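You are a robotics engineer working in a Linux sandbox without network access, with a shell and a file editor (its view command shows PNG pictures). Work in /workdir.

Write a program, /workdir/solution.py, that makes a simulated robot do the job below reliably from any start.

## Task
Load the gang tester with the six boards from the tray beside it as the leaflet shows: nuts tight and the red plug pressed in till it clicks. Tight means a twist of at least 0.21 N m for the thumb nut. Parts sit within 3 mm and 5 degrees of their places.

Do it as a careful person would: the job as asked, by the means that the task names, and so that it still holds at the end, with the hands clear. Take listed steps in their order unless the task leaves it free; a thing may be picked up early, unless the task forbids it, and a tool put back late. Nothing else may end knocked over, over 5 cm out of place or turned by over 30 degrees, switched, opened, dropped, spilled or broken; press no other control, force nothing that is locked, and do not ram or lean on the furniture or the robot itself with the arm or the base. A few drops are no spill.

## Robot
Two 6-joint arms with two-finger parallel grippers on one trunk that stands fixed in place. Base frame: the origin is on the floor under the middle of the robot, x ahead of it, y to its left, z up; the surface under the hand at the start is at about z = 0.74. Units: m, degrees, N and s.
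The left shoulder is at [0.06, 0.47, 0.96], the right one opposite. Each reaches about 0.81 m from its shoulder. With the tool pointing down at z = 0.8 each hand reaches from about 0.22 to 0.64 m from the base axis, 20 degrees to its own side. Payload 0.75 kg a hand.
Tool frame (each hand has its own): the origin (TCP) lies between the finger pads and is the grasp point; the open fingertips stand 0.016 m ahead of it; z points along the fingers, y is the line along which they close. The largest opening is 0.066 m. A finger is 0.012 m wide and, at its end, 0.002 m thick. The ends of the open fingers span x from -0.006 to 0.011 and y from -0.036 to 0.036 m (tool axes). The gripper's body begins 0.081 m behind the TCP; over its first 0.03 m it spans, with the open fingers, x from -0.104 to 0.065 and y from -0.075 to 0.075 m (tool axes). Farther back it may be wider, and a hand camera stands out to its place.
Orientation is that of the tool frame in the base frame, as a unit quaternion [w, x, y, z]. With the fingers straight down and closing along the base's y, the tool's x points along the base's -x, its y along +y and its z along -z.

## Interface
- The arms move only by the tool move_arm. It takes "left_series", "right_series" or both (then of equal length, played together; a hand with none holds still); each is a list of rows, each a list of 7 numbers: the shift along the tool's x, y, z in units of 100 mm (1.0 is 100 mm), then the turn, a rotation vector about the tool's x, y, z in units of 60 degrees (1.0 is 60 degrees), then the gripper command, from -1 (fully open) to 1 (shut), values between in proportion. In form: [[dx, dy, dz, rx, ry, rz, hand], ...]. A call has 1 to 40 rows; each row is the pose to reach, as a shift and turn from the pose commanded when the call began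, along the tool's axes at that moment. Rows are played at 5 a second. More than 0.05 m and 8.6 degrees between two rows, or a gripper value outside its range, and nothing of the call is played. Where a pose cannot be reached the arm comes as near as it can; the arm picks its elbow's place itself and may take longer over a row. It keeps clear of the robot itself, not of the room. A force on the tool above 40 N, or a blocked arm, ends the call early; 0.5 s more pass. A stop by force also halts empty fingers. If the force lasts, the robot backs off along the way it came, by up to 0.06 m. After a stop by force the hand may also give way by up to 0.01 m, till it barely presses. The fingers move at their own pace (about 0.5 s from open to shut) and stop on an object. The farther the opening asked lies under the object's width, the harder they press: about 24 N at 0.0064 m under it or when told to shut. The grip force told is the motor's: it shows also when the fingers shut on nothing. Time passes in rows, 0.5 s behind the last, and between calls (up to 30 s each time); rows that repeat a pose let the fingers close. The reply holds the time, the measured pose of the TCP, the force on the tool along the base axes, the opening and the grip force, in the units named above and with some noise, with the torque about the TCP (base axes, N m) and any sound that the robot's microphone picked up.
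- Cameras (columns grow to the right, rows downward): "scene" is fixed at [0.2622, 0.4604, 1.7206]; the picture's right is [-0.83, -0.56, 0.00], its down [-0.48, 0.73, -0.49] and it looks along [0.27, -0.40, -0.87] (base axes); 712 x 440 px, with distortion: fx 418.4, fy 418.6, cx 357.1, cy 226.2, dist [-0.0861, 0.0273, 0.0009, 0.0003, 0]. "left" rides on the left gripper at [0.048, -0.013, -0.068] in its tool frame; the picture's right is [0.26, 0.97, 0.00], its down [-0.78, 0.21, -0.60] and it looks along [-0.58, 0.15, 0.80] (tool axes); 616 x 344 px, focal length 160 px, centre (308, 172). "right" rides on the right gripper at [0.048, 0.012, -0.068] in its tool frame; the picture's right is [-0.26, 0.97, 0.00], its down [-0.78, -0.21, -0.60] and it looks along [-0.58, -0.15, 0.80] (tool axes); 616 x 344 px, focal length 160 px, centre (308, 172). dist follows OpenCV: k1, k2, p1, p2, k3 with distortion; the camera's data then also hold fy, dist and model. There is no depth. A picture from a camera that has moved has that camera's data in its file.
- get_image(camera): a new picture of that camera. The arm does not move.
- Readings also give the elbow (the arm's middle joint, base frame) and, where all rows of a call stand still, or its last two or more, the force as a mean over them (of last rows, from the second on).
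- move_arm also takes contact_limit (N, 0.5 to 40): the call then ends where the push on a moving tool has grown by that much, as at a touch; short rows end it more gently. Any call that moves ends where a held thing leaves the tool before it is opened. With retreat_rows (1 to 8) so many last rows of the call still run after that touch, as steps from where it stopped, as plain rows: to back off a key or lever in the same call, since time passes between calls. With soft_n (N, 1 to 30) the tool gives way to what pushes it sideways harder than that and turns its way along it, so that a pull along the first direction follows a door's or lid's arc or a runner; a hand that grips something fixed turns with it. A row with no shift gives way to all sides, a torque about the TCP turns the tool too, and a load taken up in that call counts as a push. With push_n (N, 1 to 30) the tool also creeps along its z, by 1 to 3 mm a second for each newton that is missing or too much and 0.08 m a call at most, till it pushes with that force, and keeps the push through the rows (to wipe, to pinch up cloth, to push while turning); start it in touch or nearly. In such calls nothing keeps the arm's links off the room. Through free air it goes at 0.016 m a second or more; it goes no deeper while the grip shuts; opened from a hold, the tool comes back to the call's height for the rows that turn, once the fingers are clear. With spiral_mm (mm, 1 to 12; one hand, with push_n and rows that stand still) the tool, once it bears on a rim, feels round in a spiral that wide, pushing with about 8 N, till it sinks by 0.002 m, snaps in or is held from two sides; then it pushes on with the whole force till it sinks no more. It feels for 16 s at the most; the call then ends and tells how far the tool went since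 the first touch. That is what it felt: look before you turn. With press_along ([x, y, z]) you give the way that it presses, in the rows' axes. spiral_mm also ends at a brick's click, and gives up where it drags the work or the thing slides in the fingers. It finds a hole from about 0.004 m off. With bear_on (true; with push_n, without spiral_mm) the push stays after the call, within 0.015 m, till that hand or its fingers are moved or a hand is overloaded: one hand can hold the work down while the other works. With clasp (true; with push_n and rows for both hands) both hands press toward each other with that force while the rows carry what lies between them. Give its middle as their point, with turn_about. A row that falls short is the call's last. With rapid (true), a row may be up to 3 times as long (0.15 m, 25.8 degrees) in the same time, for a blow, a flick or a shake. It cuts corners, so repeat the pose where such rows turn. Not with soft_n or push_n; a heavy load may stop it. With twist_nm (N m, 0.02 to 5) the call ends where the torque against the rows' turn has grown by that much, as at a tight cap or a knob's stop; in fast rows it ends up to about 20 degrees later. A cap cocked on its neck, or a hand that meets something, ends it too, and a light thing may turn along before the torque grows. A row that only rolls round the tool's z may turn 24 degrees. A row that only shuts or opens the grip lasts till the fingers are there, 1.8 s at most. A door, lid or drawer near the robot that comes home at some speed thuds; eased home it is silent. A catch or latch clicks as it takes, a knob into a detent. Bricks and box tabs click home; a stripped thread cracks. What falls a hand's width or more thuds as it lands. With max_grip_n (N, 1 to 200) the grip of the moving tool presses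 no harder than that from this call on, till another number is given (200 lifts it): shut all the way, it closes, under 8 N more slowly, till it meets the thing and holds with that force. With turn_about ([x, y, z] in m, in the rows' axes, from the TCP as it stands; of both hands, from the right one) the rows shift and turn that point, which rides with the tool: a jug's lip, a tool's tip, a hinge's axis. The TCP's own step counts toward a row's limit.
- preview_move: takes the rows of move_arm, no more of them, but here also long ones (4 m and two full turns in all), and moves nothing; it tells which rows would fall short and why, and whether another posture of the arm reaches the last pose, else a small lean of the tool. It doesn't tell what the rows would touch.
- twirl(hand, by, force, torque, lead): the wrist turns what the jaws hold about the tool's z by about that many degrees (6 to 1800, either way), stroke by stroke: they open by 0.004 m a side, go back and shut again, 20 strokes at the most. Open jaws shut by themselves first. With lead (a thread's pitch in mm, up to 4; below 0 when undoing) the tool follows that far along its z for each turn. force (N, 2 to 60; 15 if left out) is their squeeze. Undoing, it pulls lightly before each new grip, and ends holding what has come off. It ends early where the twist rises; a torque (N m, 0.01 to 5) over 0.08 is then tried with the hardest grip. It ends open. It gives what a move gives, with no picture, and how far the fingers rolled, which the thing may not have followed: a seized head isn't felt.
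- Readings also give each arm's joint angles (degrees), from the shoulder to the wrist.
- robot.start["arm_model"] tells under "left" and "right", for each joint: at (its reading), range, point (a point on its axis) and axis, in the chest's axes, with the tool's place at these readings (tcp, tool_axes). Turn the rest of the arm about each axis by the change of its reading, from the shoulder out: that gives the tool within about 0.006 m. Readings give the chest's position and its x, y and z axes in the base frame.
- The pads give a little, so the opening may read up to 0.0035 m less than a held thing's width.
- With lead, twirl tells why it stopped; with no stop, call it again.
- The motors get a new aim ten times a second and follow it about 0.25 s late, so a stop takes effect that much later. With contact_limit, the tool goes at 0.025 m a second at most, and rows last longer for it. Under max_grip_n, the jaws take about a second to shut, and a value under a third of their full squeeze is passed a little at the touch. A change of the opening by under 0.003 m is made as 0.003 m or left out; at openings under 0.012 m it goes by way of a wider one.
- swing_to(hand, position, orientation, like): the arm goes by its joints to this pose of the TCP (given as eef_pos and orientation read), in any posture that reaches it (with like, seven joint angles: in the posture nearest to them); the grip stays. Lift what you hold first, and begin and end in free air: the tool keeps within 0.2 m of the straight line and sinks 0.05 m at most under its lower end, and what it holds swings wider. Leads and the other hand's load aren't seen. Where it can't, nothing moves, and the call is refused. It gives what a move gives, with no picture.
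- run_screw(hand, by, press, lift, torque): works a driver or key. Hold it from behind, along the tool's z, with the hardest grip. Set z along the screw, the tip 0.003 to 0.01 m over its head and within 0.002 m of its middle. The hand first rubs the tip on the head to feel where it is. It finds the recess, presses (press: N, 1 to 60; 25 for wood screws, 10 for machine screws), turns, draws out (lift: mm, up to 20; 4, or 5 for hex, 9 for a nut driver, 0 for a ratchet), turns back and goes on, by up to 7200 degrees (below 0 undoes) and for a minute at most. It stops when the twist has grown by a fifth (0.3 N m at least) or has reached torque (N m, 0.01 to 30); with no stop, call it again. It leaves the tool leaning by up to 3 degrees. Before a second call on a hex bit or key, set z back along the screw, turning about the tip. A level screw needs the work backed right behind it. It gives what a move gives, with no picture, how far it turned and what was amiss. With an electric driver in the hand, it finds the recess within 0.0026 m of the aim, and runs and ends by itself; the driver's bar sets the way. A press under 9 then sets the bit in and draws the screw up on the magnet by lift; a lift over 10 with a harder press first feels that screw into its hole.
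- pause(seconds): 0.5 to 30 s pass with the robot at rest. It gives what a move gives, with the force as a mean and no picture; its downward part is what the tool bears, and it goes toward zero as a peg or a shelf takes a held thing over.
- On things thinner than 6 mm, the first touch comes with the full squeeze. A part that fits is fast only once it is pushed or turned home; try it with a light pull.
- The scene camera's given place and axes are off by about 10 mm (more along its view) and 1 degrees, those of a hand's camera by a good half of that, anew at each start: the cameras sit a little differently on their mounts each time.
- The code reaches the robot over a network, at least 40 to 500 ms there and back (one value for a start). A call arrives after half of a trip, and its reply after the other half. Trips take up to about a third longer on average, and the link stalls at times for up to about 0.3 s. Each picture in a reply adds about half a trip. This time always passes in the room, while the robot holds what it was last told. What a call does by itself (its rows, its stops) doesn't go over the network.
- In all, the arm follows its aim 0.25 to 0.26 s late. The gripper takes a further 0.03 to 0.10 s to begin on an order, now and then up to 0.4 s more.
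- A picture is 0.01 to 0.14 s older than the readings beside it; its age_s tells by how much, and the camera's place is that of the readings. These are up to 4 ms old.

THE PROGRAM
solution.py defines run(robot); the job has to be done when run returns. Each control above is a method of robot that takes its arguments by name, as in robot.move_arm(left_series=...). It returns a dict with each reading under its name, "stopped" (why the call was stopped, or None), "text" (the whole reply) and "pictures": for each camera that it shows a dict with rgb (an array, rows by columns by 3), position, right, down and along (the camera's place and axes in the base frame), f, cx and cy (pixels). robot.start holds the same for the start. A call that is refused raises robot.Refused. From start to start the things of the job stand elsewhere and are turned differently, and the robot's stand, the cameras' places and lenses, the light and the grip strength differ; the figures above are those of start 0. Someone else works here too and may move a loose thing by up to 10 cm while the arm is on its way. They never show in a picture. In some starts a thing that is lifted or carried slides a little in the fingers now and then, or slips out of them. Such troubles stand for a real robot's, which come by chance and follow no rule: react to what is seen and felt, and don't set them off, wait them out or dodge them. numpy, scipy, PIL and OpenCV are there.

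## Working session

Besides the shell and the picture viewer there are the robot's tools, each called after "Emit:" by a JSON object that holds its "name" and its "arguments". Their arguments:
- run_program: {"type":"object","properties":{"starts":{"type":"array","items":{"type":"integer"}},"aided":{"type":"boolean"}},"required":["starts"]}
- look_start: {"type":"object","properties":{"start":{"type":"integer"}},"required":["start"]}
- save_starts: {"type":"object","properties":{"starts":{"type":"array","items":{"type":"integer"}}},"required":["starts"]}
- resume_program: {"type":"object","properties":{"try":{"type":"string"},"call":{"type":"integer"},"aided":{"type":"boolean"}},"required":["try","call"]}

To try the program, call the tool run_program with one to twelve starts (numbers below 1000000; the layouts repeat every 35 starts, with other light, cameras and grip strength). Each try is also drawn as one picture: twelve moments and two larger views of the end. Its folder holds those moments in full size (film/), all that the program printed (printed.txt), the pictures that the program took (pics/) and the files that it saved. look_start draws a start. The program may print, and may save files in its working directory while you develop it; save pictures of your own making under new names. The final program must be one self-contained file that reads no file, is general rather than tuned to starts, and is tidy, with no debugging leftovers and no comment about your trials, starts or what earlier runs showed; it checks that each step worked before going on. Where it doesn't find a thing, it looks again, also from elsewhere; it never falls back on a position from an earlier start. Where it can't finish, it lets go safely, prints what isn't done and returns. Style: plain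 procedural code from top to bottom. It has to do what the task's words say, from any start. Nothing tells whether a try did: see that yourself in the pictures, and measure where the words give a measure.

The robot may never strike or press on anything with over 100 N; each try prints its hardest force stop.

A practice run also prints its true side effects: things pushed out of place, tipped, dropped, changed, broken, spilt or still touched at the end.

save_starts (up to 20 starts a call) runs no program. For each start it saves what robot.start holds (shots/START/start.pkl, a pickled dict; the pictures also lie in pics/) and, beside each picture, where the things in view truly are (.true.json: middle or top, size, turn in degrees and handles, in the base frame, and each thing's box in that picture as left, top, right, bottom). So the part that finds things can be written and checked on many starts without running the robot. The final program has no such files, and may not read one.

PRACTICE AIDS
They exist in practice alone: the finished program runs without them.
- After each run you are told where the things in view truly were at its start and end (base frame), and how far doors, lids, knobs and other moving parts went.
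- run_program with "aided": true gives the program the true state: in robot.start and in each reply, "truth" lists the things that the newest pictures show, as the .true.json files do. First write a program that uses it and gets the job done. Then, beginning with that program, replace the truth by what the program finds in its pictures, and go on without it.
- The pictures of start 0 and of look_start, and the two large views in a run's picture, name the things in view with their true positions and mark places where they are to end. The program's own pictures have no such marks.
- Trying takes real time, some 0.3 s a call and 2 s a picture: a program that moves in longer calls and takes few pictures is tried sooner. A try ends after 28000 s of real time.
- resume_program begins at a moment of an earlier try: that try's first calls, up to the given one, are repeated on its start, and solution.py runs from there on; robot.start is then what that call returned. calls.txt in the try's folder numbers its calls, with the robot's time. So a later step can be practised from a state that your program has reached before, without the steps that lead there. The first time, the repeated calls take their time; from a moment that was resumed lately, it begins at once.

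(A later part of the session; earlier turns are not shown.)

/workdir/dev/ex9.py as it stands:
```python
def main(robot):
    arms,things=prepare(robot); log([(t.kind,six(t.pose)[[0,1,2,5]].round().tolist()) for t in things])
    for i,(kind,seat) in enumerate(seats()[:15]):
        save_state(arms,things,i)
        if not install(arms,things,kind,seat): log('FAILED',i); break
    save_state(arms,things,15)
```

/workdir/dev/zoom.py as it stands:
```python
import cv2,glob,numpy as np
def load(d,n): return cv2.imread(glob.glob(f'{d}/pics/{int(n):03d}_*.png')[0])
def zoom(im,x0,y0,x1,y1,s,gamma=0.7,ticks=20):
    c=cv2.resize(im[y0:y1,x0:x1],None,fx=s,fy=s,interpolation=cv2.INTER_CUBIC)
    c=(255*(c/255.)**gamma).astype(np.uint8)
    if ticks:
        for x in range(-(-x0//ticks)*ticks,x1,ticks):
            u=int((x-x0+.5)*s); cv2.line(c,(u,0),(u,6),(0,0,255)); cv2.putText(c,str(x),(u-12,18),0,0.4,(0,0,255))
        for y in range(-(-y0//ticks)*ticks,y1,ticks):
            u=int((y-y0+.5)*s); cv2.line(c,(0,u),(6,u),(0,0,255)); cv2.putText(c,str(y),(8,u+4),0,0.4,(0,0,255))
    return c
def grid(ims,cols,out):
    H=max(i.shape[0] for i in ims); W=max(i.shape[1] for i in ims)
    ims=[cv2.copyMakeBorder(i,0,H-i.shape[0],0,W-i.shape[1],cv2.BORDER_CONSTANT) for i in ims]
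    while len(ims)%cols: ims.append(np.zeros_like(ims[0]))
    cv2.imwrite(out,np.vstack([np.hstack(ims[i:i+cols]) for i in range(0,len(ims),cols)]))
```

```bash
cd /workdir; wc -l src/*.py dev/hook.py dev/ex9.py dev/core.py; cat mk.sh; cat src/p1*.py src/p2*.py
```

```text
  110 src/p1.py
  163 src/p2.py
  133 src/p3.py
   73 src/p4.py
  111 src/p5.py
  128 src/p6.py
   95 src/p7.py
  196 src/p8.py
   48 src/p9.py
   87 dev/hook.py
    6 dev/ex9.py
   28 dev/core.py
 1178 total
#!/bin/sh
# mk.sh [extra files]: build solution.py from src (+ dev extras)
cat /workdir/src/p*.py "$@" > /workdir/solution.py; python -m py_compile /workdir/solution.py
"""Loads the gang tester: boards, probe heads, clamp bars, thumb nuts and the interlock plug.

Things are found by fitting solid models to the edges in the hand cameras' pictures. Poses are 4 x 4
matrices in the tester's frame: origin on the table under the middle stud, axes as the robot's base.
"""
from contextlib import suppress
from itertools import product
from types import SimpleNamespace as Record

import cv2
import numpy as np
from scipy.spatial import ConvexHull
from scipy.spatial.transform import Rotation


# ---------------------------------------------------------------- geometry

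def rx(a):
    c, s = np.cos(np.radians(a)), np.sin(np.radians(a))
    return np.array([[1, 0, 0], [0, c, -s], [0, s, c]])


def ry(a):
    c, s = np.cos(np.radians(a)), np.sin(np.radians(a))
    return np.array([[c, 0, s], [0, 1, 0], [-s, 0, c]])


def rz(a):
    c, s = np.cos(np.radians(a)), np.sin(np.radians(a))
    return np.array([[c, -s, 0], [s, c, 0], [0, 0, 1]])


def frame(p=(0, 0, 0), R=np.eye(3)):
    T = np.eye(4)
    T[:3, :3], T[:3, 3] = R, p
    return T


def inv(T):
    return frame(-T[:3, :3].T @ T[:3, 3], T[:3, :3].T)


def apply(T, p):
    return np.asarray(p) @ T[..., :3, :3].swapaxes(-1, -2) + (T[..., None, :3, 3] if T.ndim > 2 else T[:3, 3])


def nudge(x):
    """The pose for a shift (m) and a rotation vector (degrees)."""
    return frame(x[:3], Rotation.from_rotvec(x[3:], degrees=True).as_matrix())


def between(A, B):
    """The shift and rotation vector that lead from A to B, in A's axes."""
    D = inv(A) @ B
    return np.r_[D[:3, 3], Rotation.from_matrix(D[:3, :3]).as_rotvec(degrees=True)]


def raised(T, height):
    return frame([0, 0, height]) @ T


def heading(T):
    return np.degrees(np.arctan2(T[1, 0], T[0, 0]))


def unit(v):
    return v / (np.linalg.norm(v, axis=-1, keepdims=True) + 1e-12)


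def tool_pose(p, yaw=0, pitch=0, roll=0):
    """A hand at p that points down, leaning its fingers by pitch toward the direction yaw."""
    return frame(p, rz(yaw) @ ry(180 - pitch) @ rz(roll))


# ---------------------------------------------------------------- the arms' kinematics, in the base frame

UPPER, FOREARM, HAND, BEND = 0.30594, 0.3, 0.1997, 11.31


def shoulder(side):
    return np.array([0.06, -0.47 * side, 0.96])


def forward(side, q):
    A = rz(side * q[0])
    B = A @ ry(q[1] + q[2])
    R = B @ rz(side * q[3]) @ ry(q[4]) @ rz(side * q[5])
    return frame(shoulder(side) + UPPER * (A @ ry(q[1] + BEND))[:, 2] + FOREARM * B[:, 2] + HAND * R[:, 2], R)


def inverse(side, T):
    """Joint angles for a tool pose, elbow up. Out of reach, the elbow comes out straight."""
    w = T[:3, 3] - HAND * T[:3, 2] - shoulder(side)
    bend = np.arccos(np.clip((w @ w - UPPER ** 2 - FOREARM ** 2) / (2 * UPPER * FOREARM), -1, 1))
    rise = np.arctan2(np.hypot(w[0], w[1]), w[2]) - np.arctan2(FOREARM * np.sin(bend), UPPER + FOREARM * np.cos(bend))
    waist = np.arctan2(w[1], w[0])
    M = (rz(np.degrees(waist)) @ ry(np.degrees(rise + bend))).T @ T[:3, :3]
    q = [side * waist, rise, bend, side * np.arctan2(M[1, 2], M[0, 2]), np.arccos(np.clip(M[2, 2], -1, 1)),
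         side * np.arctan2(M[2, 1], -M[2, 0])]
    return np.degrees(q) + [0, -BEND, BEND, 0, 0, 0]


def levers(side, q):
    """How far the upper arm, the forearm and the hand stick out, and the hand's pull on the wrist's first two joints."""
    A = rz(side * q[0])
    B = A @ ry(q[1] + q[2])
    C = B @ rz(side * q[3])
    hand = (C @ ry(q[4]))[:, 2]
    return np.array([np.sin(np.radians(q[1] + BEND)), B[:, 2] @ A[:, 0], hand @ A[:, 0],
                     side * (hand[0] * B[1, 2] - hand[1] * B[0, 2]), hand[0] * C[1, 1] - hand[1] * C[0, 1]])


# ---------------------------------------------------------------- solid models, given in mm

WHITE, GREY, STEEL, CASE = (230, 228, 222), (180, 178, 172), (170, 170, 170), (185, 180, 170)
PLATE, PAD, PANEL, FOAM, DARK = (42, 40, 50), (66, 65, 82), (105, 105, 108), (56, 60, 70), (52, 55, 53)
TEAL, GREEN, BROWN, GOLD = (110, 165, 170), (165, 188, 145), (120, 82, 55), (205, 175, 90)
BLUE, RED, BLACK, RIM = (82, 136, 220), (200, 75, 68), (25, 22, 22), (82, 86, 95)
COLUMN, STUD_TOP = 0.082, 0.101


def hull(points, colour, edges=True):
    return np.array(points, float) / 1000, np.array(colour, float), edges


def box(x0, x1, y0, y1, z0, z1, colour, edges=True):
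    return hull(list(product((x0, x1), (y0, y1), (z0, z1))), colour, edges)


def prism(corners, z0, z1, colour, edges=True):
    return hull([(x, y, z) for x, y in corners for z in (z0, z1)], colour, edges)


def circle(x, y, r, n=16):
    return [(x + r * np.cos(a), y + r * np.sin(a)) for a in np.arange(n) * 2 * np.pi / n]


def rounded(x, y, a, b, r):
    return [(x + s * (a - r + r * np.cos(u)), y + t * (b - r + r * np.sin(u)))
            for u in np.linspace(0, np.pi / 2, 5) for s, t in product((-1, 1), (-1, 1))]


def spot(corners, z, colour):
    return prism(corners, z - 0.3, z + 0.05, colour)


def moved(solids, T):
    return [(apply(T, p), colour, edges) for p, colour, edges in solids]


def build(solids, step):
    """A body of convex solids: their planes, and samples along the edges that show in pictures."""
    planes, samples = [], []
    for s, (p, _, edges) in enumerate(solids):
        h = ConvexHull(p)
        n = h.equations[:, :3]
        face = (n @ n.T > 0.9995).argmax(1)
        planes.append(h.equations[np.unique(face)])
        for i, k in product(range(len(n)), range(3)):
            j = h.neighbors[i, k]
            if i < j and face[i] != face[j]:
                a, b = p[np.delete(h.simplices[i], k)]
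                count = max(1, round(np.linalg.norm(b - a) / step))
                samples += [(s, edges, *(a + (b - a) * (m + 0.5) / count), *(b - a), *n[i], *n[j]) for m in range(count)]
    samples, most = np.array(samples), max(map(len, planes))
    shown = samples[samples[:, 1] > 0]
    centre = np.array([(p.min(0) + p.max(0)) / 2 for p, _, _ in solids])
    corners = np.vstack([p for p, _, _ in solids])
    return Record(planes=np.array([np.pad(q, ((0, most - len(q)), (0, 0)), 'edge') for q in planes]), centre=centre,
                  radius=np.array([np.linalg.norm(s[0] - c, axis=1).max() for s, c in zip(solids, centre)]),
                  colour=np.array([s[1] for s in solids]), corners=corners, size=np.linalg.norm(corners, axis=1).max(),
                  bounds=(corners.min(0), corners.max(0)),
                  skin=np.vstack([corners, samples[::int(0.003 / step) + 1, 2:5]]), solid=shown[:, 0].astype(int),
                  point=shown[:, 2:5], tangent=unit(shown[:, 5:8]), n1=shown[:, 8:11], n2=shown[:, 11:14])


def tester_solids():
    nest = [box(5.9, 23.1, -23.9, 23.9, 46, 55.5, GREY), box(27.2, 104.9, -21.9, 21.9, 46, 51.8, PAD),
            box(23.2, 40.2, 28.7, 33.9, 46, 55.3, WHITE), box(23.2, 40.2, -33.9, -28.7, 46, 55.3, WHITE),
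            box(108.8, 114, -33.9, 33.9, 46, 55.3, WHITE), box(90, 114, 28.7, 33.9, 46, 55.3, WHITE),
            box(76.8, 114, -33.9, -11.7, 46, 55.3, WHITE)]
    nest += [prism(circle(14.6, y, 1.8, 6), 55, 62, STEEL, False) for y in (-13, 13)]
    solids = [box(-123.6, 123.6, -128.4, 125.5, 38.3, 46, PLATE), box(-123.6, 123.6, -169.6, -128.4, 38.3, 45.6, PANEL),
              box(-123.6, 123.6, -169.6, 125.5, 0, 38.3, CASE, False)]
    for y in (COLUMN, 0, -COLUMN):
        solids += moved(nest, frame([0, y, 0])) + moved(nest, frame([0, y, 0], rz(180)))
        solids += moved([prism(circle(0, 0, 3.6, 8), 46, 78, PANEL, False), prism(circle(0, 0, 4.1, 12), 78, 101, STEEL)],
                        frame([0, y, 0]))
    solids += [box(-77, -43, y, y + 2, 45, 55.7, BLACK) for y in (-161, -139)]
    return solids + [box(x, x + 2, -161, -137, 45, 55.7, BLACK) for x in (-77, -45)]


def board_solids():
    return [prism([(-42, -25), (-39, -28), (10.1, -28), (10.1, 28), (-39, 28), (-42, 25)], 0, 1.6, GREEN),
            prism([(10.1, -11), (39, -11), (42, -8), (42, 25), (39, 28), (10.1, 28)], 0, 1.6, GREEN),
            prism(rounded(26.9, 8.5, 12.2, 17.5, 10.6), 1.6, 6.3, DARK), spot(rounded(26.9, 8.5, 8.1, 13.4, 7.6), 6.3, (170, 190, 160)),
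            box(-1.7, 10.4, -27.2, -13.3, 1.6, 6.9, DARK), box(-19.9, -12, 8, 16, 1.6, 2, DARK),
            box(-29.2, -24.8, -11, -5, 1.6, 2, DARK), box(0.2, 3.9, 16.6, 21.5, 1.6, 2, DARK)]


def head_solids():
    solids = [box(-25, -11.6, -21.9, 21.9, 0.3, 18.7, BROWN), box(-11.6, 25, -21.9, 21.9, 3.2, 18.7, BROWN)]
    for s in (-1, 1):
        solids.append(hull([(x, s * y, z) for x in (-7.7, 23.6) for y, z in ((12.7, 18), (16.5, 18), (14.2, 23), (16.5, 23))], BROWN))
        solids.append(spot(circle(-18.4, s * 13, 2.2, 12), 18.7, BLACK))
        solids += [spot(circle(-2.8 + 8.5 * i, s * y, 1.5, 8), 18.7, GOLD) for i in range(4) for y in (3.9, 19.5)]
    return solids


def finger_solids(s):
    def cut(x, z, thickness):
        return [(x, s * 0.1 * (16 - z), z), (x, s * (0.1 * (16 - z) + thickness), z)]
    return [hull(cut(-0.44, 16, 1.9) + cut(9.44, 16, 1.9) + cut(20.2, -38, 20.4) + cut(-19.7, -38, 20.4), DARK),
            hull(cut(21, -37, 21) + cut(-20, -37, 21) + cut(-26.5, -57, 24) + cut(30.5, -48, 24) + cut(31.5, -60, 24)
                 + cut(-20.5, -85, 24) + cut(19.5, -85, 24), DARK, False),
            hull(cut(13, -10, 12.5) + cut(-9, -10, 12.5) + cut(19, -37, 25) + cut(-19, -37, 25) + cut(-20, -70, 29) + cut(20, -70, 29),
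                 DARK, False)]


TESTER = build(tester_solids(), 0.0025)
TABLE = build([box(-340, 330, -700, 700, -20, 0, TEAL, False)], 1)
LEAFLET = build([hull([(x, y, z) for x, z in ((160, 0), (330, 0), (320, 265)) for y in (-310, 270)], WHITE, False)], 1)
FINGERS = {s: build(finger_solids(s), 0.001) for s in (-1, 1)}
PALM = build([box(-36, 32, -76, 76, -112, -78, DARK), box(-34, 34, -34, 34, -235, -112, DARK),
              hull([(x, y, z) for x, z in ((30, -84), (48, -70), (61, -74), (68, -87), (55, -97)) for y in (-24, 24)], DARK),
              hull([(x, y, z) for x, z in ((-36, -116), (-97, -95), (-112, -126), (-76, -149)) for y in (-25, 25)], DARK)], 0.008)
BODY = dict(
    board=build(board_solids(), 0.0012),
    head=build(head_solids(), 0.0012),
    bar=build([box(-50, 50, -12, 12, 0, 11.8, BLUE), spot(circle(0, 0, 4.6), 11.8, (12, 25, 60))], 0.0012),
    nut=build([prism(circle(0, 0, 14.2, 20), 0, 14.2, DARK), spot(circle(0, 0, 6.1), 14.2, GOLD),
               spot(circle(0, 0, 3.8), 14.25, BLACK)], 0.0012),
    plug=build([hull([(x * (15.2 - e), y * (10.3 - e), z) for x, y in product((-1, 1), (-1, 1))
                      for z, e in ((13, 0), (32, 0), (34.1, 2.2))], RED), box(-13.2, 13.2, -8.7, 8.7, 0, 13, RED)], 0.0012),
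    tray=build([box(-129.5, 129.5, y, y + 10, 0, 62, RIM) for y in (-135, 125)]
               + [box(x, x + 10, -135, 135, 0, 62, RIM) for x in (-129.5, 119.5)]
               + [box(x0, x1, -125, 125, 0, z, FOAM, False) for x0, x1, z in ((-120, -66, 35), (-39, 39, 35), (65, 120, 35), (-66, 65, 22))],
               0.004),
    stand=build([box(-300, 205, -650, 650, 700, 840, DARK, False)], 1))
POCKETS = [frame([x, y, 0]) for x in (-0.052, 0.052) for y in (-0.0737, 0, 0.0737)]


def fingers(T, gap):
    return [(FINGERS[s], T @ frame([0, s * gap / 2, 0])) for s in (-1, 1)]


def beyond(body, p):
    """How far points in a body's frame lie outside the box round it."""
    return np.maximum(body.bounds[0] - p, p - body.bounds[1]).max(1)


def depth_in(p, body, limit):
    """How near any of the points in its frame comes to a body, at most limit; below zero inside it."""
    p = p[beyond(body, p) < limit]
    if not len(p):
        return limit
    i, s = np.nonzero((p * p).sum(1)[:, None] - 2 * p @ body.centre.T + (body.centre ** 2).sum(1) < (body.radius + limit) ** 2)
    return (np.einsum('nfk,nk->nf', body.planes[s, :, :3], p[i]) + body.planes[s, :, 3]).max(1).min(initial=limit)


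def clearance(movers, scene, limit):
    """The least distance between two lists of placed bodies, at most limit."""
    for a, A in movers:
        points = apply(A, a.skin)
        low, high = points.min(0), points.max(0)
        gaps = [np.maximum(low - B[:3, 3], B[:3, 3] - high).max() - b.size for b, B in scene]
        for b, B in (pair for pair, gap in zip(scene, gaps) if gap < limit):
            p = (points - B[:3, 3]) @ B[:3, :3]
            if beyond(b, p).min() < limit + 0.004:
                limit = min(depth_in(p, b, limit), depth_in(apply(inv(A) @ B, b.skin), a, limit))
            if limit < 0:
                return limit
    return limit
```

```bash
cd /workdir; cat src/p3*.py src/p4*.py
```

```text
# ---------------------------------------------------------------- fitting bodies to pictures

def pixel(view, p):
    return view.f * p[..., :2] / np.maximum(p[..., 2:], 1e-3) + view.centre


def rays(view, uv):
    return unit(np.c_[(np.asarray(uv, float) - view.centre) / view.f, np.ones(len(uv))])


def inside(view, uv, margin=2):
    h, w = view.rgb.shape[:2]
    return (uv[..., 0] > margin) & (uv[..., 0] < w - 1 - margin) & (uv[..., 1] > margin) & (uv[..., 1] < h - 1 - margin)


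def sample(image, uv):
    flat = uv.reshape(-1, 2).astype(np.float32)
    grid = np.pad(flat, ((0, -len(flat) % 256 + 256), (0, 0))).reshape(-1, 256, 2)
    out = cv2.remap(image, grid, None, cv2.INTER_LINEAR, borderMode=cv2.BORDER_REPLICATE)
    return out.reshape(grid.shape[0] * 256, -1)[:len(flat)].reshape(*uv.shape[:-1], *image.shape[2:])


def cast(view, scene, uv):
    """What each pixel's ray meets first: distance, body, solid and shaded colour."""
    sight = rays(view, uv)
    middle = unit(sight.sum(0))
    spread = np.arccos(np.clip((sight @ middle).min(initial=1), -1, 1))
    depth, owner, solid = np.full(len(uv), 9.0), np.full(len(uv), -1), np.full(len(uv), -1)
    colour = np.zeros((len(uv), 3))
    for k, (body, T) in enumerate(scene):
        local = inv(T) @ view.pose
        eye = local[:3, 3]
        c = (body.centre - eye) @ local[:3, :3]
        far = np.linalg.norm(c, axis=1)
        near = np.flatnonzero((far < body.radius) | (np.arccos(np.clip(c @ middle / far, -1, 1))
                                                     < spread + np.arcsin(np.minimum(body.radius / far, 1))))
        r, s = np.nonzero(far[near] ** 2 - np.maximum(sight @ c[near].T, 0) ** 2 < body.radius[near] ** 2)
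        if not len(r):
            continue
        s, planes = near[s], body.planes
        rate = np.einsum('nfk,nk->nf', planes[s, :, :3], sight[r] @ local[:3, :3].T) + 1e-12
        t = -(planes[..., :3] @ eye + planes[..., 3])[s] / rate
        entering = np.where(rate < 0, t, -9)
        face, first = entering.argmax(1), entering.max(1)
        hit = np.flatnonzero((first > 0) & (first < np.where(rate > 0, t, 9).min(1)) & (first < depth[r]))
        hit = hit[np.argsort(-first[hit])]
        r, s = r[hit], s[hit]
        depth[r], owner[r], solid[r] = first[hit], k, s
        colour[r] = body.colour[s] * (0.72 + 0.28 * planes[s, face[hit], :3] @ T[2, :3])[:, None]
    return depth, owner, solid, colour


def outline(view, body, T, others, backdrop=None, most=1000):
    """The visible edge samples of a body, each with the step in colour that is expected across it."""
    to_camera = inv(view.pose) @ T
    sight = inv(to_camera)[:3, 3] - body.point
    front1, front2 = (body.n1 * sight).sum(1) > 0, (body.n2 * sight).sum(1) > 0
    sharp = (body.n1 * body.n2).sum(1) < 0.8
    p = apply(to_camera, body.point)
    uv = pixel(view, p)
    keep = np.flatnonzero(((front1 != front2) | (front1 & sharp)) & (p[:, 2] > 0.015) & inside(view, uv))
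    keep = keep[np.linspace(0, len(keep) - 1, min(len(keep), 2 * most)).astype(int)]
    p, uv = p[keep], uv[keep]
    normal = unit(pixel(view, p + 1e-4 * body.tangent[keep] @ to_camera[:3, :3].T) - uv) @ [[0, 1], [-1, 0]]
    found = cast(view, [(body, T)] + others, np.vstack([uv + k * normal for k in (-0.6, 0.6, -1.6, 1.6)]))
    depth, owner, solid, colour = (np.stack(np.split(a, 4)) for a in found)
    distance = np.linalg.norm(p, axis=1)
    own = (owner == 0) & (solid == body.solid[keep])
    intricate = np.array([False] + [other is not TABLE and other is not BODY['tray'] for other, _ in others] + [False])
    hidden = (depth < distance + np.where(intricate[owner], 0.007, -0.008)) & ~own
    if backdrop is not None:
        colour[owner < 0], owner[owner < 0] = backdrop, 0
    step = colour[3] - colour[2]
    good = ((own & (depth > distance - 0.006))[:2].any(0) & ~hidden.any(0) & (owner >= 0).all(0)
            & (np.linalg.norm(step, axis=1) > 30) & ((step * (colour[1] - colour[0])).sum(1) > 0.3 * (step * step).sum(1)))
    return Record(point=body.point[keep[good]], uv=uv[good], normal=normal[good], step=step[good])


def measure(view, edges, span):
    """Where each edge sample truly lies along its normal, and how clearly it shows."""
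    k = np.arange(-span - 2, span + 3)
    line = edges.uv[:, None] + k[:, None] * edges.normal[:, None]
    side = (edges.normal @ [[0, 1], [-1, 0]])[:, None]
    profile = np.einsum('nkc,nc->nk', sum(sample(view.rgb, line + a * side) for a in (-1, 0, 1)) / 3, unit(edges.step))
    g = (profile[:, 2:] - profile[:, :-2]) / np.linalg.norm(edges.step, axis=1)[:, None]
    peak = (g[:, 1:-1] >= g[:, 2:]) & (g[:, 1:-1] > g[:, :-2])
    merit = np.clip(g[:, 1:-1], 0, 0.7) * peak * np.exp(-0.5 * (k[2:-2] / (span + 0.5)) ** 2)
    i, n = merit.argmax(1) + 1, np.arange(len(g))
    a, b, c = g[n, i - 1], g[n, i], g[n, i + 1]
    shift = k[i + 1] + np.clip((c - a) / np.maximum(4 * b - 2 * a - 2 * c, 1e-6), -0.5, 0.5)
    return edges.uv + shift[:, None] * edges.normal, np.clip((merit.max(1) - 0.1) / 0.3, 0, 1)


def fit(view, body, T, others, sigma, spans=(5, 3, 2), prior=None, backdrop=None):
    """Slide a body, held to a prior pose by sigma, till its edges lie on those of the picture.

    Gives the pose, the share of its edge samples that were found, their count, and the information in them.
    """
    prior, stiff = T if prior is None else prior, 1 / np.square(sigma)
    for span in spans:
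        edges = outline(view, body, T, others, backdrop)
        if len(edges.uv) < 12:
            return Record(pose=T, share=0.0, count=0, info=np.zeros((6, 6)))
        target, clear = measure(view, edges, span)
        for scale in span * np.array([1, 0.6, 0.4, 0.3]):
            to_camera = inv(view.pose) @ T
            p = apply(to_camera, edges.point)
            miss = ((pixel(view, p) - target) * edges.normal).sum(1)
            pull = np.c_[edges.normal, -(edges.normal * p[:, :2]).sum(1) / p[:, 2]] * view.f / p[:, 2:] @ to_camera[:3, :3]
            J = np.c_[pull, np.radians(np.cross(edges.point, pull))]
            weight = clear / (1 + (miss / scale) ** 2) ** 2
            info = J.T @ (J * weight[:, None])
            T = T @ nudge(-np.linalg.solve(info + np.diag(stiff), J.T @ (weight * miss) + stiff * between(prior, T)))
    return Record(pose=T, share=np.mean((clear > 0.2) & (np.abs(miss) < 1)), count=len(miss), info=info)


def search(view, body, T, others, poses, blur=1.5, backdrop=None):
    """How well the body's edges, as they show at T, agree with the picture at each of many poses near it."""
    edges = outline(view, body, T, others, backdrop, most=300)
    if len(edges.uv) < 12:
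        return np.zeros(len(poses))
    if blur not in view.slopes:
        soft = cv2.GaussianBlur(view.rgb, (0, 0), blur)
        view.slopes[blur] = [cv2.Sobel(soft, -1, dx, 1 - dx, scale=blur * 0.3) for dx in (1, 0)]
    want = edges.step / (edges.step ** 2).sum(1)[:, None]
    merits = []
    for some in np.array_split(np.asarray(poses), len(poses) // 300 + 1):
        uv = pixel(view, apply(inv(view.pose) @ some, edges.point))
        g = sum((sample(slope, uv) * want).sum(2) * n for slope, n in zip(view.slopes[blur], edges.normal.T))
        merits.append((np.clip(g, -0.2, 0.6) * inside(view, uv)).mean(1))
    return np.concatenate(merits)


# ---------------------------------------------------------------- where a hand truly is

# An arm's errors: joint offsets, sag, gains, the base against the tester, the fingers against the wrist.
ERROR = np.r_[[2.5] * 6, 0, 0.5, 0.5, 0.5, 0.5, 0, [0.015] * 6, 0.03, 0.03, 0.008, 0.7, 0.7, 3, [0.0015] * 3, [0.5] * 3]
DRIFT = np.r_[[0.1, 0.12, 0.15, 0.2, 0.2, 0.2], np.zeros(24)]
OPEN = build([solid for s in (-1, 1) for solid in moved(finger_solids(s)[:2], frame([0, 0.033 * s, 0]))], 0.001)
FIXED = [(TESTER, np.eye(4)), (TABLE, np.eye(4))]


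def slack(arm, q, error):
    upper, fore, _, twist, tilt = levers(arm.side, q)
    return error[:6] + error[6:12] * [0, upper + fore, fore, twist, tilt, 0] + error[12:18] * (q - [35, 40, 60, 0, 60, 0])


def locate(arm, q=None, error=None):
    """The true pose of the fingers at these readings of the joints."""
    q, error = arm.q if q is None else q, arm.error if error is None else error
    return nudge(error[18:24]) @ arm.base @ forward(arm.side, q + slack(arm, q, error)) @ nudge(error[24:])


def joints(arm, T):
    """The readings at which the fingers truly have this pose."""
    q = inverse(arm.side, inv(nudge(arm.error[18:24]) @ arm.base) @ T @ inv(nudge(arm.error[24:])))
    return q - slack(arm, q - arm.error[:6], arm.error)


def snap(arm):
    """A picture from the hand's camera, its colours evened out by those of the table."""
    picture = arm.robot.get_image(camera=arm.name)['pictures'][arm.name]
    rgb = picture['rgb'].astype(np.float32)
    r, g, b = rgb.transpose(2, 0, 1)
    table = (g > 1.2 * r) & (b > 1.2 * r) & (np.abs(b - 1.03 * g) < 0.2 * g) & (g > 60)
    if table.sum() > 5000:
        arm.balance = (TEAL / np.median(rgb[table], 0)).astype(np.float32)
    axes = Rotation.from_matrix(np.transpose([picture['right'], picture['down'], picture['along']])).as_matrix()
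    return Record(rgb=rgb * arm.balance, f=picture['f'], centre=np.array([picture['cx'], picture['cy']]) - 0.5, slopes={},
                  q=arm.q, gap=arm.gap, pose=inv(forward(arm.side, arm.q)) @ frame(picture['position'], axes))


def find_fingers(view):
    """Fit the open fingers to a picture whose pose is the camera's given place on the hand."""
    T, backdrop = np.eye(4), (150, 170, 170)
    for step, blur in ((0.004, 3), (0.0015, 1.5)):
        poses = [frame(step * np.array(d)) @ T for d in product(range(-4, 5), repeat=3)]
        T = poses[search(view, OPEN, T, [], poses, blur, backdrop).argmax()]
    found = fit(view, OPEN, T, [], [0.01] * 3 + [0.15] * 3, (4, 3, 2, 2), np.eye(4), backdrop)
    return found.share, inv(found.pose) @ view.pose


def learn(arm, view, things=()):
    """Place the picture by the tester in it, and correct the arm's errors by that. Tells whether the tester showed."""
    T = locate(arm, view.q)
    view.pose = T @ arm.eye
    others = [(TABLE, np.eye(4))] + fingers(T, view.gap) + list(things)
    H = np.transpose([between(np.eye(4), T @ inv(locate(arm, view.q, arm.error + d))) for d in 1e-4 * np.eye(len(ERROR))]) / 1e-4
    arm.doubt += np.diag((DRIFT * min(1, 0.2 + np.abs(view.q - arm.seen_at).max() / 30)) ** 2)
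    arm.seen_at = view.q
    spread = H @ arm.doubt @ H.T
    starts = [np.eye(4)]
    if np.trace(spread[3:, 3:]) > 1:
        poses = np.array([nudge(x) for x in np.random.default_rng(0).multivariate_normal(np.zeros(6), spread, 4000)])
        starts = poses[np.argsort(-search(view, TESTER, np.eye(4), others, poses, 2.5))[:5]]
    found = max((fit(view, TESTER, S, others, [0.02] * 3 + [4] * 3, (5, 3, 2, 2)) for S in starts), key=lambda f: f.share)
    if found.share < 0.5 or found.count < 350:
        return False
    noise = np.linalg.inv(found.info * 150 / found.count + np.diag([1e2] * 3 + [1e-3] * 3))
    gain = arm.doubt @ H.T @ np.linalg.inv(spread + noise)
    arm.error = arm.error + gain @ between(np.eye(4), found.pose)
    arm.doubt = arm.doubt - gain @ H @ arm.doubt
    view.pose = locate(arm, view.q) @ arm.eye
    return True
```

```bash
cd /workdir; cat src/p5*.py src/p6*.py src/p7*.py
```

```text
# ---------------------------------------------------------------- finding things

# For each kind: the turn after which it looks the same, its patch's size, the edge samples that must show.
LOOKS = dict(board=(360, 0.02, 200), head=(360, 0.014, 180), bar=(180, 0.016, 180), nut=(10, 0.009, 70), plug=(180, 0.009, 60))
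LYING = [0.01, 0.01, 0.002, 0.4, 0.4, 10]
IN_TRAY, ON_TABLE = 0.036, dict(board=0.004, head=0, bar=0, nut=0, plug=0)


def placed(things, without=None):
    return [(BODY[t.kind], t.pose) for t in things if t is not without and t.state != 'held']


def apart(A, B):
    return np.linalg.norm(A[:2, 3] - B[:2, 3])


def level(T):
    return frame(T[:3, 3], rz(heading(T)))


def coloured(kind, rgb):
    r, g, b = np.moveaxis(rgb, -1, 0)
    return dict(board=(g > 1.1 * b) & (g > 1.04 * r) & (g > 110) & (r > 0.75 * g), head=(r > 1.08 * g) & (g > 0.55 * r) & (g > 1.1 * b),
                bar=(b > 1.3 * g) & (b > 2 * r), nut=rgb.max(-1) < 105, plug=(r > 1.7 * g) & (r > 1.6 * b))[kind]


def patches(view, kind, floor, scene):
    """Points on a level where the picture has a patch of a thing's colour and size that the scene doesn't explain."""
    step, top = LOOKS[kind][1] / 4, 0.8 * BODY[kind].corners[:, 2].max()
    grid = np.stack(np.meshgrid(np.arange(-0.35, 0.26, step), np.arange(-0.62, 0.58, step), [floor + top]), -1)[:, :, 0]
    p = apply(inv(view.pose), grid)
    uv = pixel(view, p)
    match = coloured(kind, sample(view.rgb, uv)) & inside(view, uv) & (p[..., 2] > 0.02)
    if match.any():
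        match[match] = cast(view, scene, uv[match])[0] > np.linalg.norm(p[match], axis=1) + 0.001
    match = match.astype(np.float32)
    merit = cv2.GaussianBlur(match, (0, 0), 4) - cv2.GaussianBlur(match, (0, 0), 9)
    peak = (merit >= cv2.dilate(merit, np.ones((9, 9)))) & (merit > 0.09)
    return (grid[peak] - [0, 0, top])[np.argsort(-merit[peak])[:10]]


def recognise(view, kind, T, scene):
    """The best fit of a thing near a pose, however it is turned about the upright."""
    body, (turn, size, least), tries = BODY[kind], LOOKS[kind], []
    steps = product(range(-11, 12) if kind == 'bar' else range(-4, 5), range(-4, 5), (-5, 0, 5))
    shifts = np.array([frame([x * size / 5, y * size / 5, 0], rz(a)) for x, y, a in steps])
    for yaw in range(0, turn, 15):
        S = frame(T[:3, 3], rz(yaw) @ T[:3, :3])
        merit = search(view, body, S, scene, S @ shifts, 1.3)
        tries.append((merit.max(), S @ shifts[merit.argmax()]))
    tries = [fit(view, body, S, scene, LYING, (3, 2, 2)) for _, S in sorted(tries, key=lambda t: -t[0])[:4]]
    return max(tries, key=lambda f: f.share * min(f.count, least))


def convincing(kind, found):
    return found.share > 0.68 and found.count >= LOOKS[kind][2]


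def refit(view, thing, scene):
    """The best fit of a thing near its known pose; a head is tried both ways round."""
    turns = (0, 180) if thing.kind == 'head' else (0,)
    return max((fit(view, BODY[thing.kind], thing.pose @ frame(R=rz(a)), scene, LYING) for a in turns), key=lambda f: f.share)


def loose(things, kind):
    return [t for t in things if t.kind == kind and t.state == 'loose']


def update(things, view, kind):
    """Bring the loose things of a kind up to date from a picture: refit the known, add the new, drop the gone."""
    known, (_, size, least) = loose(things, kind), LOOKS[kind]
    rest = FIXED + view.hand + placed(t for t in things if t.kind != kind or t.state != 'loose')
    fits = [refit(view, thing, rest + placed(known, thing)) for thing in known]
    for thing, found in zip(known, fits):
        if found.count >= least and found.share < 0.5:
            thing.merit = 0
    sure = [f.pose for f in fits if f.share > 0.8]
    explained = rest + [(BODY[kind], T) for T in sure] + [(LEAFLET, np.eye(4))]
    for p in [p for floor in [ON_TABLE[kind]] + [IN_TRAY] * (kind == 'board') for p in patches(view, kind, floor, explained)]:
        if not any(apart(T, frame(p)) < size for T in sure):
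            fits.append(recognise(view, kind, frame(p), rest + placed(t for t in known if apart(t.pose, frame(p)) > 2 * size)))
            sure += [fits[-1].pose] * int(fits[-1].share > 0.85)
    for found in sorted((f for f in fits if convincing(kind, f)), key=lambda f: -f.share * min(f.count, 2 * least)):
        sight = unit(found.pose[:3, 3] - view.pose[:3, 3])
        near = [t for t in known if apart(t.pose, found.pose) < 2 * size
                or np.linalg.norm(np.cross(t.pose[:3, 3] - view.pose[:3, 3], sight)) < size]
        if not near:
            near.append(Record(kind=kind, state='loose', merit=0, view=None))
            known += near
            things += near
        merit = found.share ** 3 * found.count / np.linalg.norm(found.pose[:3, 3] - view.pose[:3, 3])
        if near[0].view is not view and merit > 0.4 * near[0].merit:
            near[0].pose, near[0].merit, near[0].view = found.pose, merit, view
    things[:] = [t for t in things if t.merit > 0]
    if kind == 'board':
        update_tray(things, view)


def update_tray(things, view):
    """Put the tray where its pockets hold the boards that lie at its height, and its rim fits the picture."""
    boards = [t for t in loose(things, 'board') if abs(t.pose[2, 3] - IN_TRAY) < 0.008]
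    fresh = [t for t in boards if t.view is view]
    if fresh:
        T = level(max(fresh, key=lambda t: t.merit).pose)
        poses = [raised(T, -IN_TRAY) @ inv(pocket) for pocket in POCKETS]
        trays = [t for t in things if t.kind == 'tray']
        merit = [sum(apart(P @ pocket, t.pose) < 0.01 for pocket, t in product(POCKETS, boards))
                 + search(view, BODY['tray'], P, FIXED + view.hand, [P], 2.5)[0] + 0.2 * any(apart(P, t.pose) < 0.01 for t in trays) for P in poses]
        things[:] = [t for t in things if t.kind != 'tray'] + [Record(kind='tray', state='fixed', merit=1, view=view, pose=poses[np.argmax(merit)])]


# ---------------------------------------------------------------- moving an arm

LOWEST, HIGHEST = np.array([-100, -60, 20, -120, 12, -171]), np.array([100, 85, 165, 120, 122, 171])


class Trouble(Exception):
    """A step that didn't work."""


def lag(side, q, sense):
    """How far the joints trail their command: by gravity, and by friction against the way they last moved."""
    upper, fore, hand, twist, tilt = levers(side, q)
    sag = [0, 0.891 * upper + 0.963 * fore + 0.118 * hand - 0.3, 0.159 + 0.254 * fore + 0.046 * hand, 0.374 * twist, 0.206 * tilt, 0]
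    return sag - sense * [0.05, 0.288 + 0.41 * upper + 0.27 * fore, 0.33, 0.13, 0.155, 0.146]


def note(arm, reply):
    turn = Rotation.from_quat(np.roll(reply[arm.name + '_orientation'], -1))
    arm.q = inverse(arm.side, frame(reply[arm.name + '_eef_pos'], turn.as_matrix()))
    arm.gap, arm.force, arm.torque = (np.array(reply[arm.name + key]) for key in ('_finger_gap', '_ft_force', '_torque'))
    arm.stopped, arm.text = reply.get('stopped'), reply.get('text', '')


def anchor(arm):
    """Command the arm to just where it is, so that it presses on nothing and its command is known."""
    arm.goal, arm.sense = arm.q, np.zeros(6)
    q = arm.q - lag(arm.side, arm.q, arm.sense)
    arm.aim = forward(arm.side, q)
    turn = np.roll(Rotation.from_matrix(arm.aim[:3, :3]).as_quat(), 1)
    with suppress(arm.robot.Refused):
        note(arm, arm.robot.swing_to(hand=arm.name, position=arm.aim[:3, 3].tolist(), orientation=turn.tolist(),
                                     like=np.insert(q, 2, 0).tolist()))


def send(arm, aims, **options):
    for start in range(0, len(aims), 40):
        some = aims[start:start + 40]
        rows = [[*(between(arm.aim, aim) / [0.1, 0.1, 0.1, 60, 60, 60]).tolist(), arm.grip] for aim in some]
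        note(arm, arm.robot.move_arm(**{arm.name + '_series': rows}, **options))
        arm.aim = some[-1]
        if arm.stopped:
            reason = arm.stopped
            anchor(arm)
            raise Trouble(reason)


def play(arm, path, step=0.035, touching=False):
    """Lead the joints along a path with their lag made up for, in rows of about the given length."""
    aims, aim = [arm.aim], arm.aim
    for q in path:
        arm.sense = np.where(np.abs(q - arm.goal) > [0.03, 0.06, 0.1, 0.15, 0.15, 0.15], np.sign(q - arm.goal), arm.sense)
        for p in np.linspace(arm.goal, q, int(np.abs(q - arm.goal).max() / max(0.2, 12 * step)) + 2):
            before, aim = aim, forward(arm.side, p - lag(arm.side, p, arm.sense))
            d = between(aims[-1], aim)
            if before is not aims[-1] and (np.linalg.norm(d[:3]) > step or np.linalg.norm(d[3:]) > min(8, 300 * step)):
                aims.append(before)
        arm.goal = q
    send(arm, aims[1:] + [aim, aim])
    if not touching:
        arm.goal = arm.q


def within_reach(arm, T, elbow=LOWEST[2] + 2):
    """The joints for a pose; where that would stretch the elbow too far, the hand leans outward."""
    for _ in range(50):
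        q = joints(arm, T)
        if q[2] > elbow:
            break
        outward = T[:3, 3] - apply(arm.base, shoulder(arm.side))
        T = frame(T[:3, 3], Rotation.from_rotvec(0.006 * unit(np.cross(T[:3, 2], outward))).as_matrix() @ T[:3, :3])
    return q


def straight(arm, A, B, elbow=LOWEST[2] + 2):
    d = between(A, B)
    count = int(max(np.linalg.norm(d[:3]) / 0.015, np.linalg.norm(d[3:]) / 8)) + 1
    return [within_reach(arm, A @ nudge(d * (k + 1) / count), elbow) for k in range(count)]


def upward(arm, q, height):
    """The way straight up from a posture, without stretching the arm much farther."""
    A = locate(arm, q)
    return [q] + straight(arm, A, raised(A, height), np.clip(q[2] - 1, LOWEST[2] + 2, 40))


def slide(arm, T, step=0.012, touching=False):
    play(arm, straight(arm, locate(arm, arm.goal), T), step, touching)


def ease(arm):
    """Take any push off the hand."""
    arm.goal, arm.sense = arm.q, np.zeros(6)
    play(arm, [arm.q])


def set_fingers(arm, gap, **options):
    """Open to a gap, or shut with 0, while the arm holds still."""
    arm.grip = float(np.clip(1 - gap / 0.033, -1, 1))
    send(arm, [arm.aim] * 2, **options)


def hand_bodies(arm, T):
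    return [(PALM, T)] + fingers(T, arm.gap) + ([(BODY[arm.load.kind], T @ arm.held)] if arm.load else [])


def obstacles(things, without=None):
    return FIXED + [(LEAFLET, np.eye(4))] + placed(things, without)


def travel(arm, things, q):
    """Go to a posture: up, across and down, no higher than it takes to clear everything."""
    anchor(arm)
    start, end, scene = locate(arm)[2, 3], locate(arm, q)[2, 3], obstacles(things)
    best = Record(room=-1)
    for height in np.arange(max(start, end), 0.32, 0.02).tolist() or [end]:
        rise, fall = upward(arm, arm.q, height - start), upward(arm, q, height - end)[::-1]
        room = 0.02
        for p in np.linspace(rise[-1], fall[0], int(np.abs((rise[-1] - fall[0]) * [1, 1, 1, 0.3, 0.3, 0.2]).max() / 1.2) + 3):
            room = clearance(hand_bodies(arm, locate(arm, p)), scene, room) if room > best.room else room
        if room > best.room:
            best = Record(room=room, path=rise + fall)
        if room > 0.0199:
            break
    if best.room < 0.003:
        raise Trouble('no free way for the arm')
    play(arm, best.path)


# ---------------------------------------------------------------- choosing a grip

# For each kind: the ways to grip it (place along it, turn, width), their height, how low the fingertips go,
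# and how far above its seat it first meets something.
GRASP = dict(board=Record(ways=[(0.002, 0, 0.056), (-0.003, 0, 0.056)], z=0.0008, low=-0.003, entry=0.004),
             head=Record(ways=[(-0.008, 0, 0.0438), (-0.014, 0, 0.0438), (0, 0, 0.0438), (0, 90, 0.05)], z=0.012, low=0.003, entry=0.007),
             bar=Record(ways=[(0, 0, 0.024), (0.025, 0, 0.024), (-0.025, 0, 0.024)], z=0.007, low=0.002, entry=0.027),
             nut=Record(ways=[(0, 0, 0.0284)], z=0.008, low=0.002, entry=0),
             plug=Record(ways=[(0, 0, 0.0206), (0, 90, 0.0304)], z=0.026, low=0.017, entry=0.012))
TIP, SPARE, HOVER = np.array([[-0.004, 0, 0.016], [0.010, 0, 0.016]]), 0.012, 0.009


def grip_pose(kind, x, yaw, pitch, roll):
    """The hand's pose in a thing's frame, its fingers passing through the grip's place down to the lowest level allowed."""
    spec = GRASP[kind]
    T = tool_pose([x, 0, spec.z], yaw, pitch, roll) @ frame([-0.003, 0, 0])
    return T @ frame([0, 0, (spec.low - apply(T, TIP)[:, 2].min()) / T[2, 2]])


def opening(width):
    return min(width + SPARE, 0.066)


def alike(kind, T):
    """The poses in which a thing looks as it does at T."""
    return [T @ frame(R=rz(a)) for a in range(0, 360, max(LOOKS[kind][0], 20))]


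def stance(arm, T, height=0.02):
    """A cost for working at a pose and above it, by the joints' nearness to their limits; infinite if out of reach."""
    q = np.array([joints(arm, raised(T, h)) for h in (0, height)])
    if (q < LOWEST).any() or (q > HIGHEST).any():
        return np.inf
    return max(0, 42 - q[:, 2].min()) / 10 + max(0, np.abs(q[:, 5]).max() - 160) / 10


def crowding(width, T, scene):
    """A cost for how near the open hand comes to other things on its way down to a pose."""
    room = 0.008
    for h in (0, 0.015, 0.035):
        S = raised(T, h)
        room = clearance(fingers(S, opening(width)), scene, room) if room > 0 else room
        room = clearance([(PALM, S)], scene, room + 0.004) - 0.004 if room > 0 else room
    return np.inf if room < 0.0005 else (0.008 - room) * 250


def choose_grip(arms, things, kind, sources, targets):
    """The best way for one arm to take one of the sources, each a thing and its pose, to one of the targets."""
    spec, ends, best = GRASP[kind], [], Record(cost=np.inf)
    for arm, (rank, (x, yaw, width)), pitch, roll in product(arms, enumerate(spec.ways), range(-51, 52, 3), (0, 180)):
        G = grip_pose(kind, x, yaw, pitch, roll)
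        sight = np.degrees(np.arccos(unit(apply(G, arm.eye[:3, 3]) - [x, 0, 0])[2]))
        cost = abs(pitch) / 20 + max(0, sight - 25) / 15 + rank / 3
        ends += [(cost + stance(arm, D @ G, spec.entry + HOVER), arm, G, width, D) for D in targets]
    for cost, arm, G, width, D in sorted(ends, key=lambda end: end[0]):
        if cost < best.cost - 0.4:
            cost += crowding(width, D @ G, obstacles(things))
        if cost < best.cost - 0.4:
            for total, thing, S in sorted(((cost + stance(arm, S @ G), t, S) for t, S in sources), key=lambda start: start[0]):
                if total < best.cost - 0.4:
                    total += crowding(width, S @ G, obstacles(things, thing))
                    if total < best.cost:
                        best = Record(cost=total, arm=arm, G=G, width=width, thing=thing, source=S, target=D)
    return best


def free_spots(things, kind):
    """Poses on the table in front of the tester, where both arms can take a thing with any grip."""
    spots = [frame([x, y, ON_TABLE[kind]], rz(yaw)) for x, y in product((-0.21, -0.25), (0.03, 0.11, -0.05)) for yaw in range(0, 360, 30)]
    return [T for T in spots if clearance([(BODY[kind], T)], [(TESTER, np.eye(4))] + placed(things), 0.021) > 0.02]


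def plan(arms, things, kind, targets):
    """The next carry for a seat: straight there, or else to a spot from which a better grip can be had."""
    sources = [(thing, T) for thing in loose(things, kind) for T in alike(kind, level(thing.pose))]
    direct = choose_grip(arms, things, kind, sources, targets)
    if direct.cost < 4.5:
        return direct
    onward = choose_grip(arms, things, kind, [(None, T) for T in free_spots(things, kind)], targets)
    if direct.cost <= onward.cost + 2.5:
        return direct
    relay = choose_grip(arms, things, kind, sources, alike(kind, onward.source))
    return relay if relay.cost < np.inf else direct


def seats():
    """Where everything belongs, in the order of the leaflet; what is hard to reach comes first in each step."""
    nests = [frame([0, COLUMN * k, 0], rz(a)) for k, a in ((1, 0), (0, 180), (1, 180), (0, 0), (-1, 0), (-1, 180))]
    columns = (0, COLUMN, -COLUMN)
    return ([('board', nest @ frame([0.066, 0, 0.0555])) for nest in nests]
            + [('head', nests[k] @ frame([0.033, 0, 0.0552])) for k in (3, 1, 0, 2, 4, 5)]
            + [('bar', frame([0, y, 0.0739])) for y in columns] + [('nut', frame([0, y, STUD_TOP])) for y in columns]
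            + [('plug', frame([-0.06, -0.149, 0.044]))])
```

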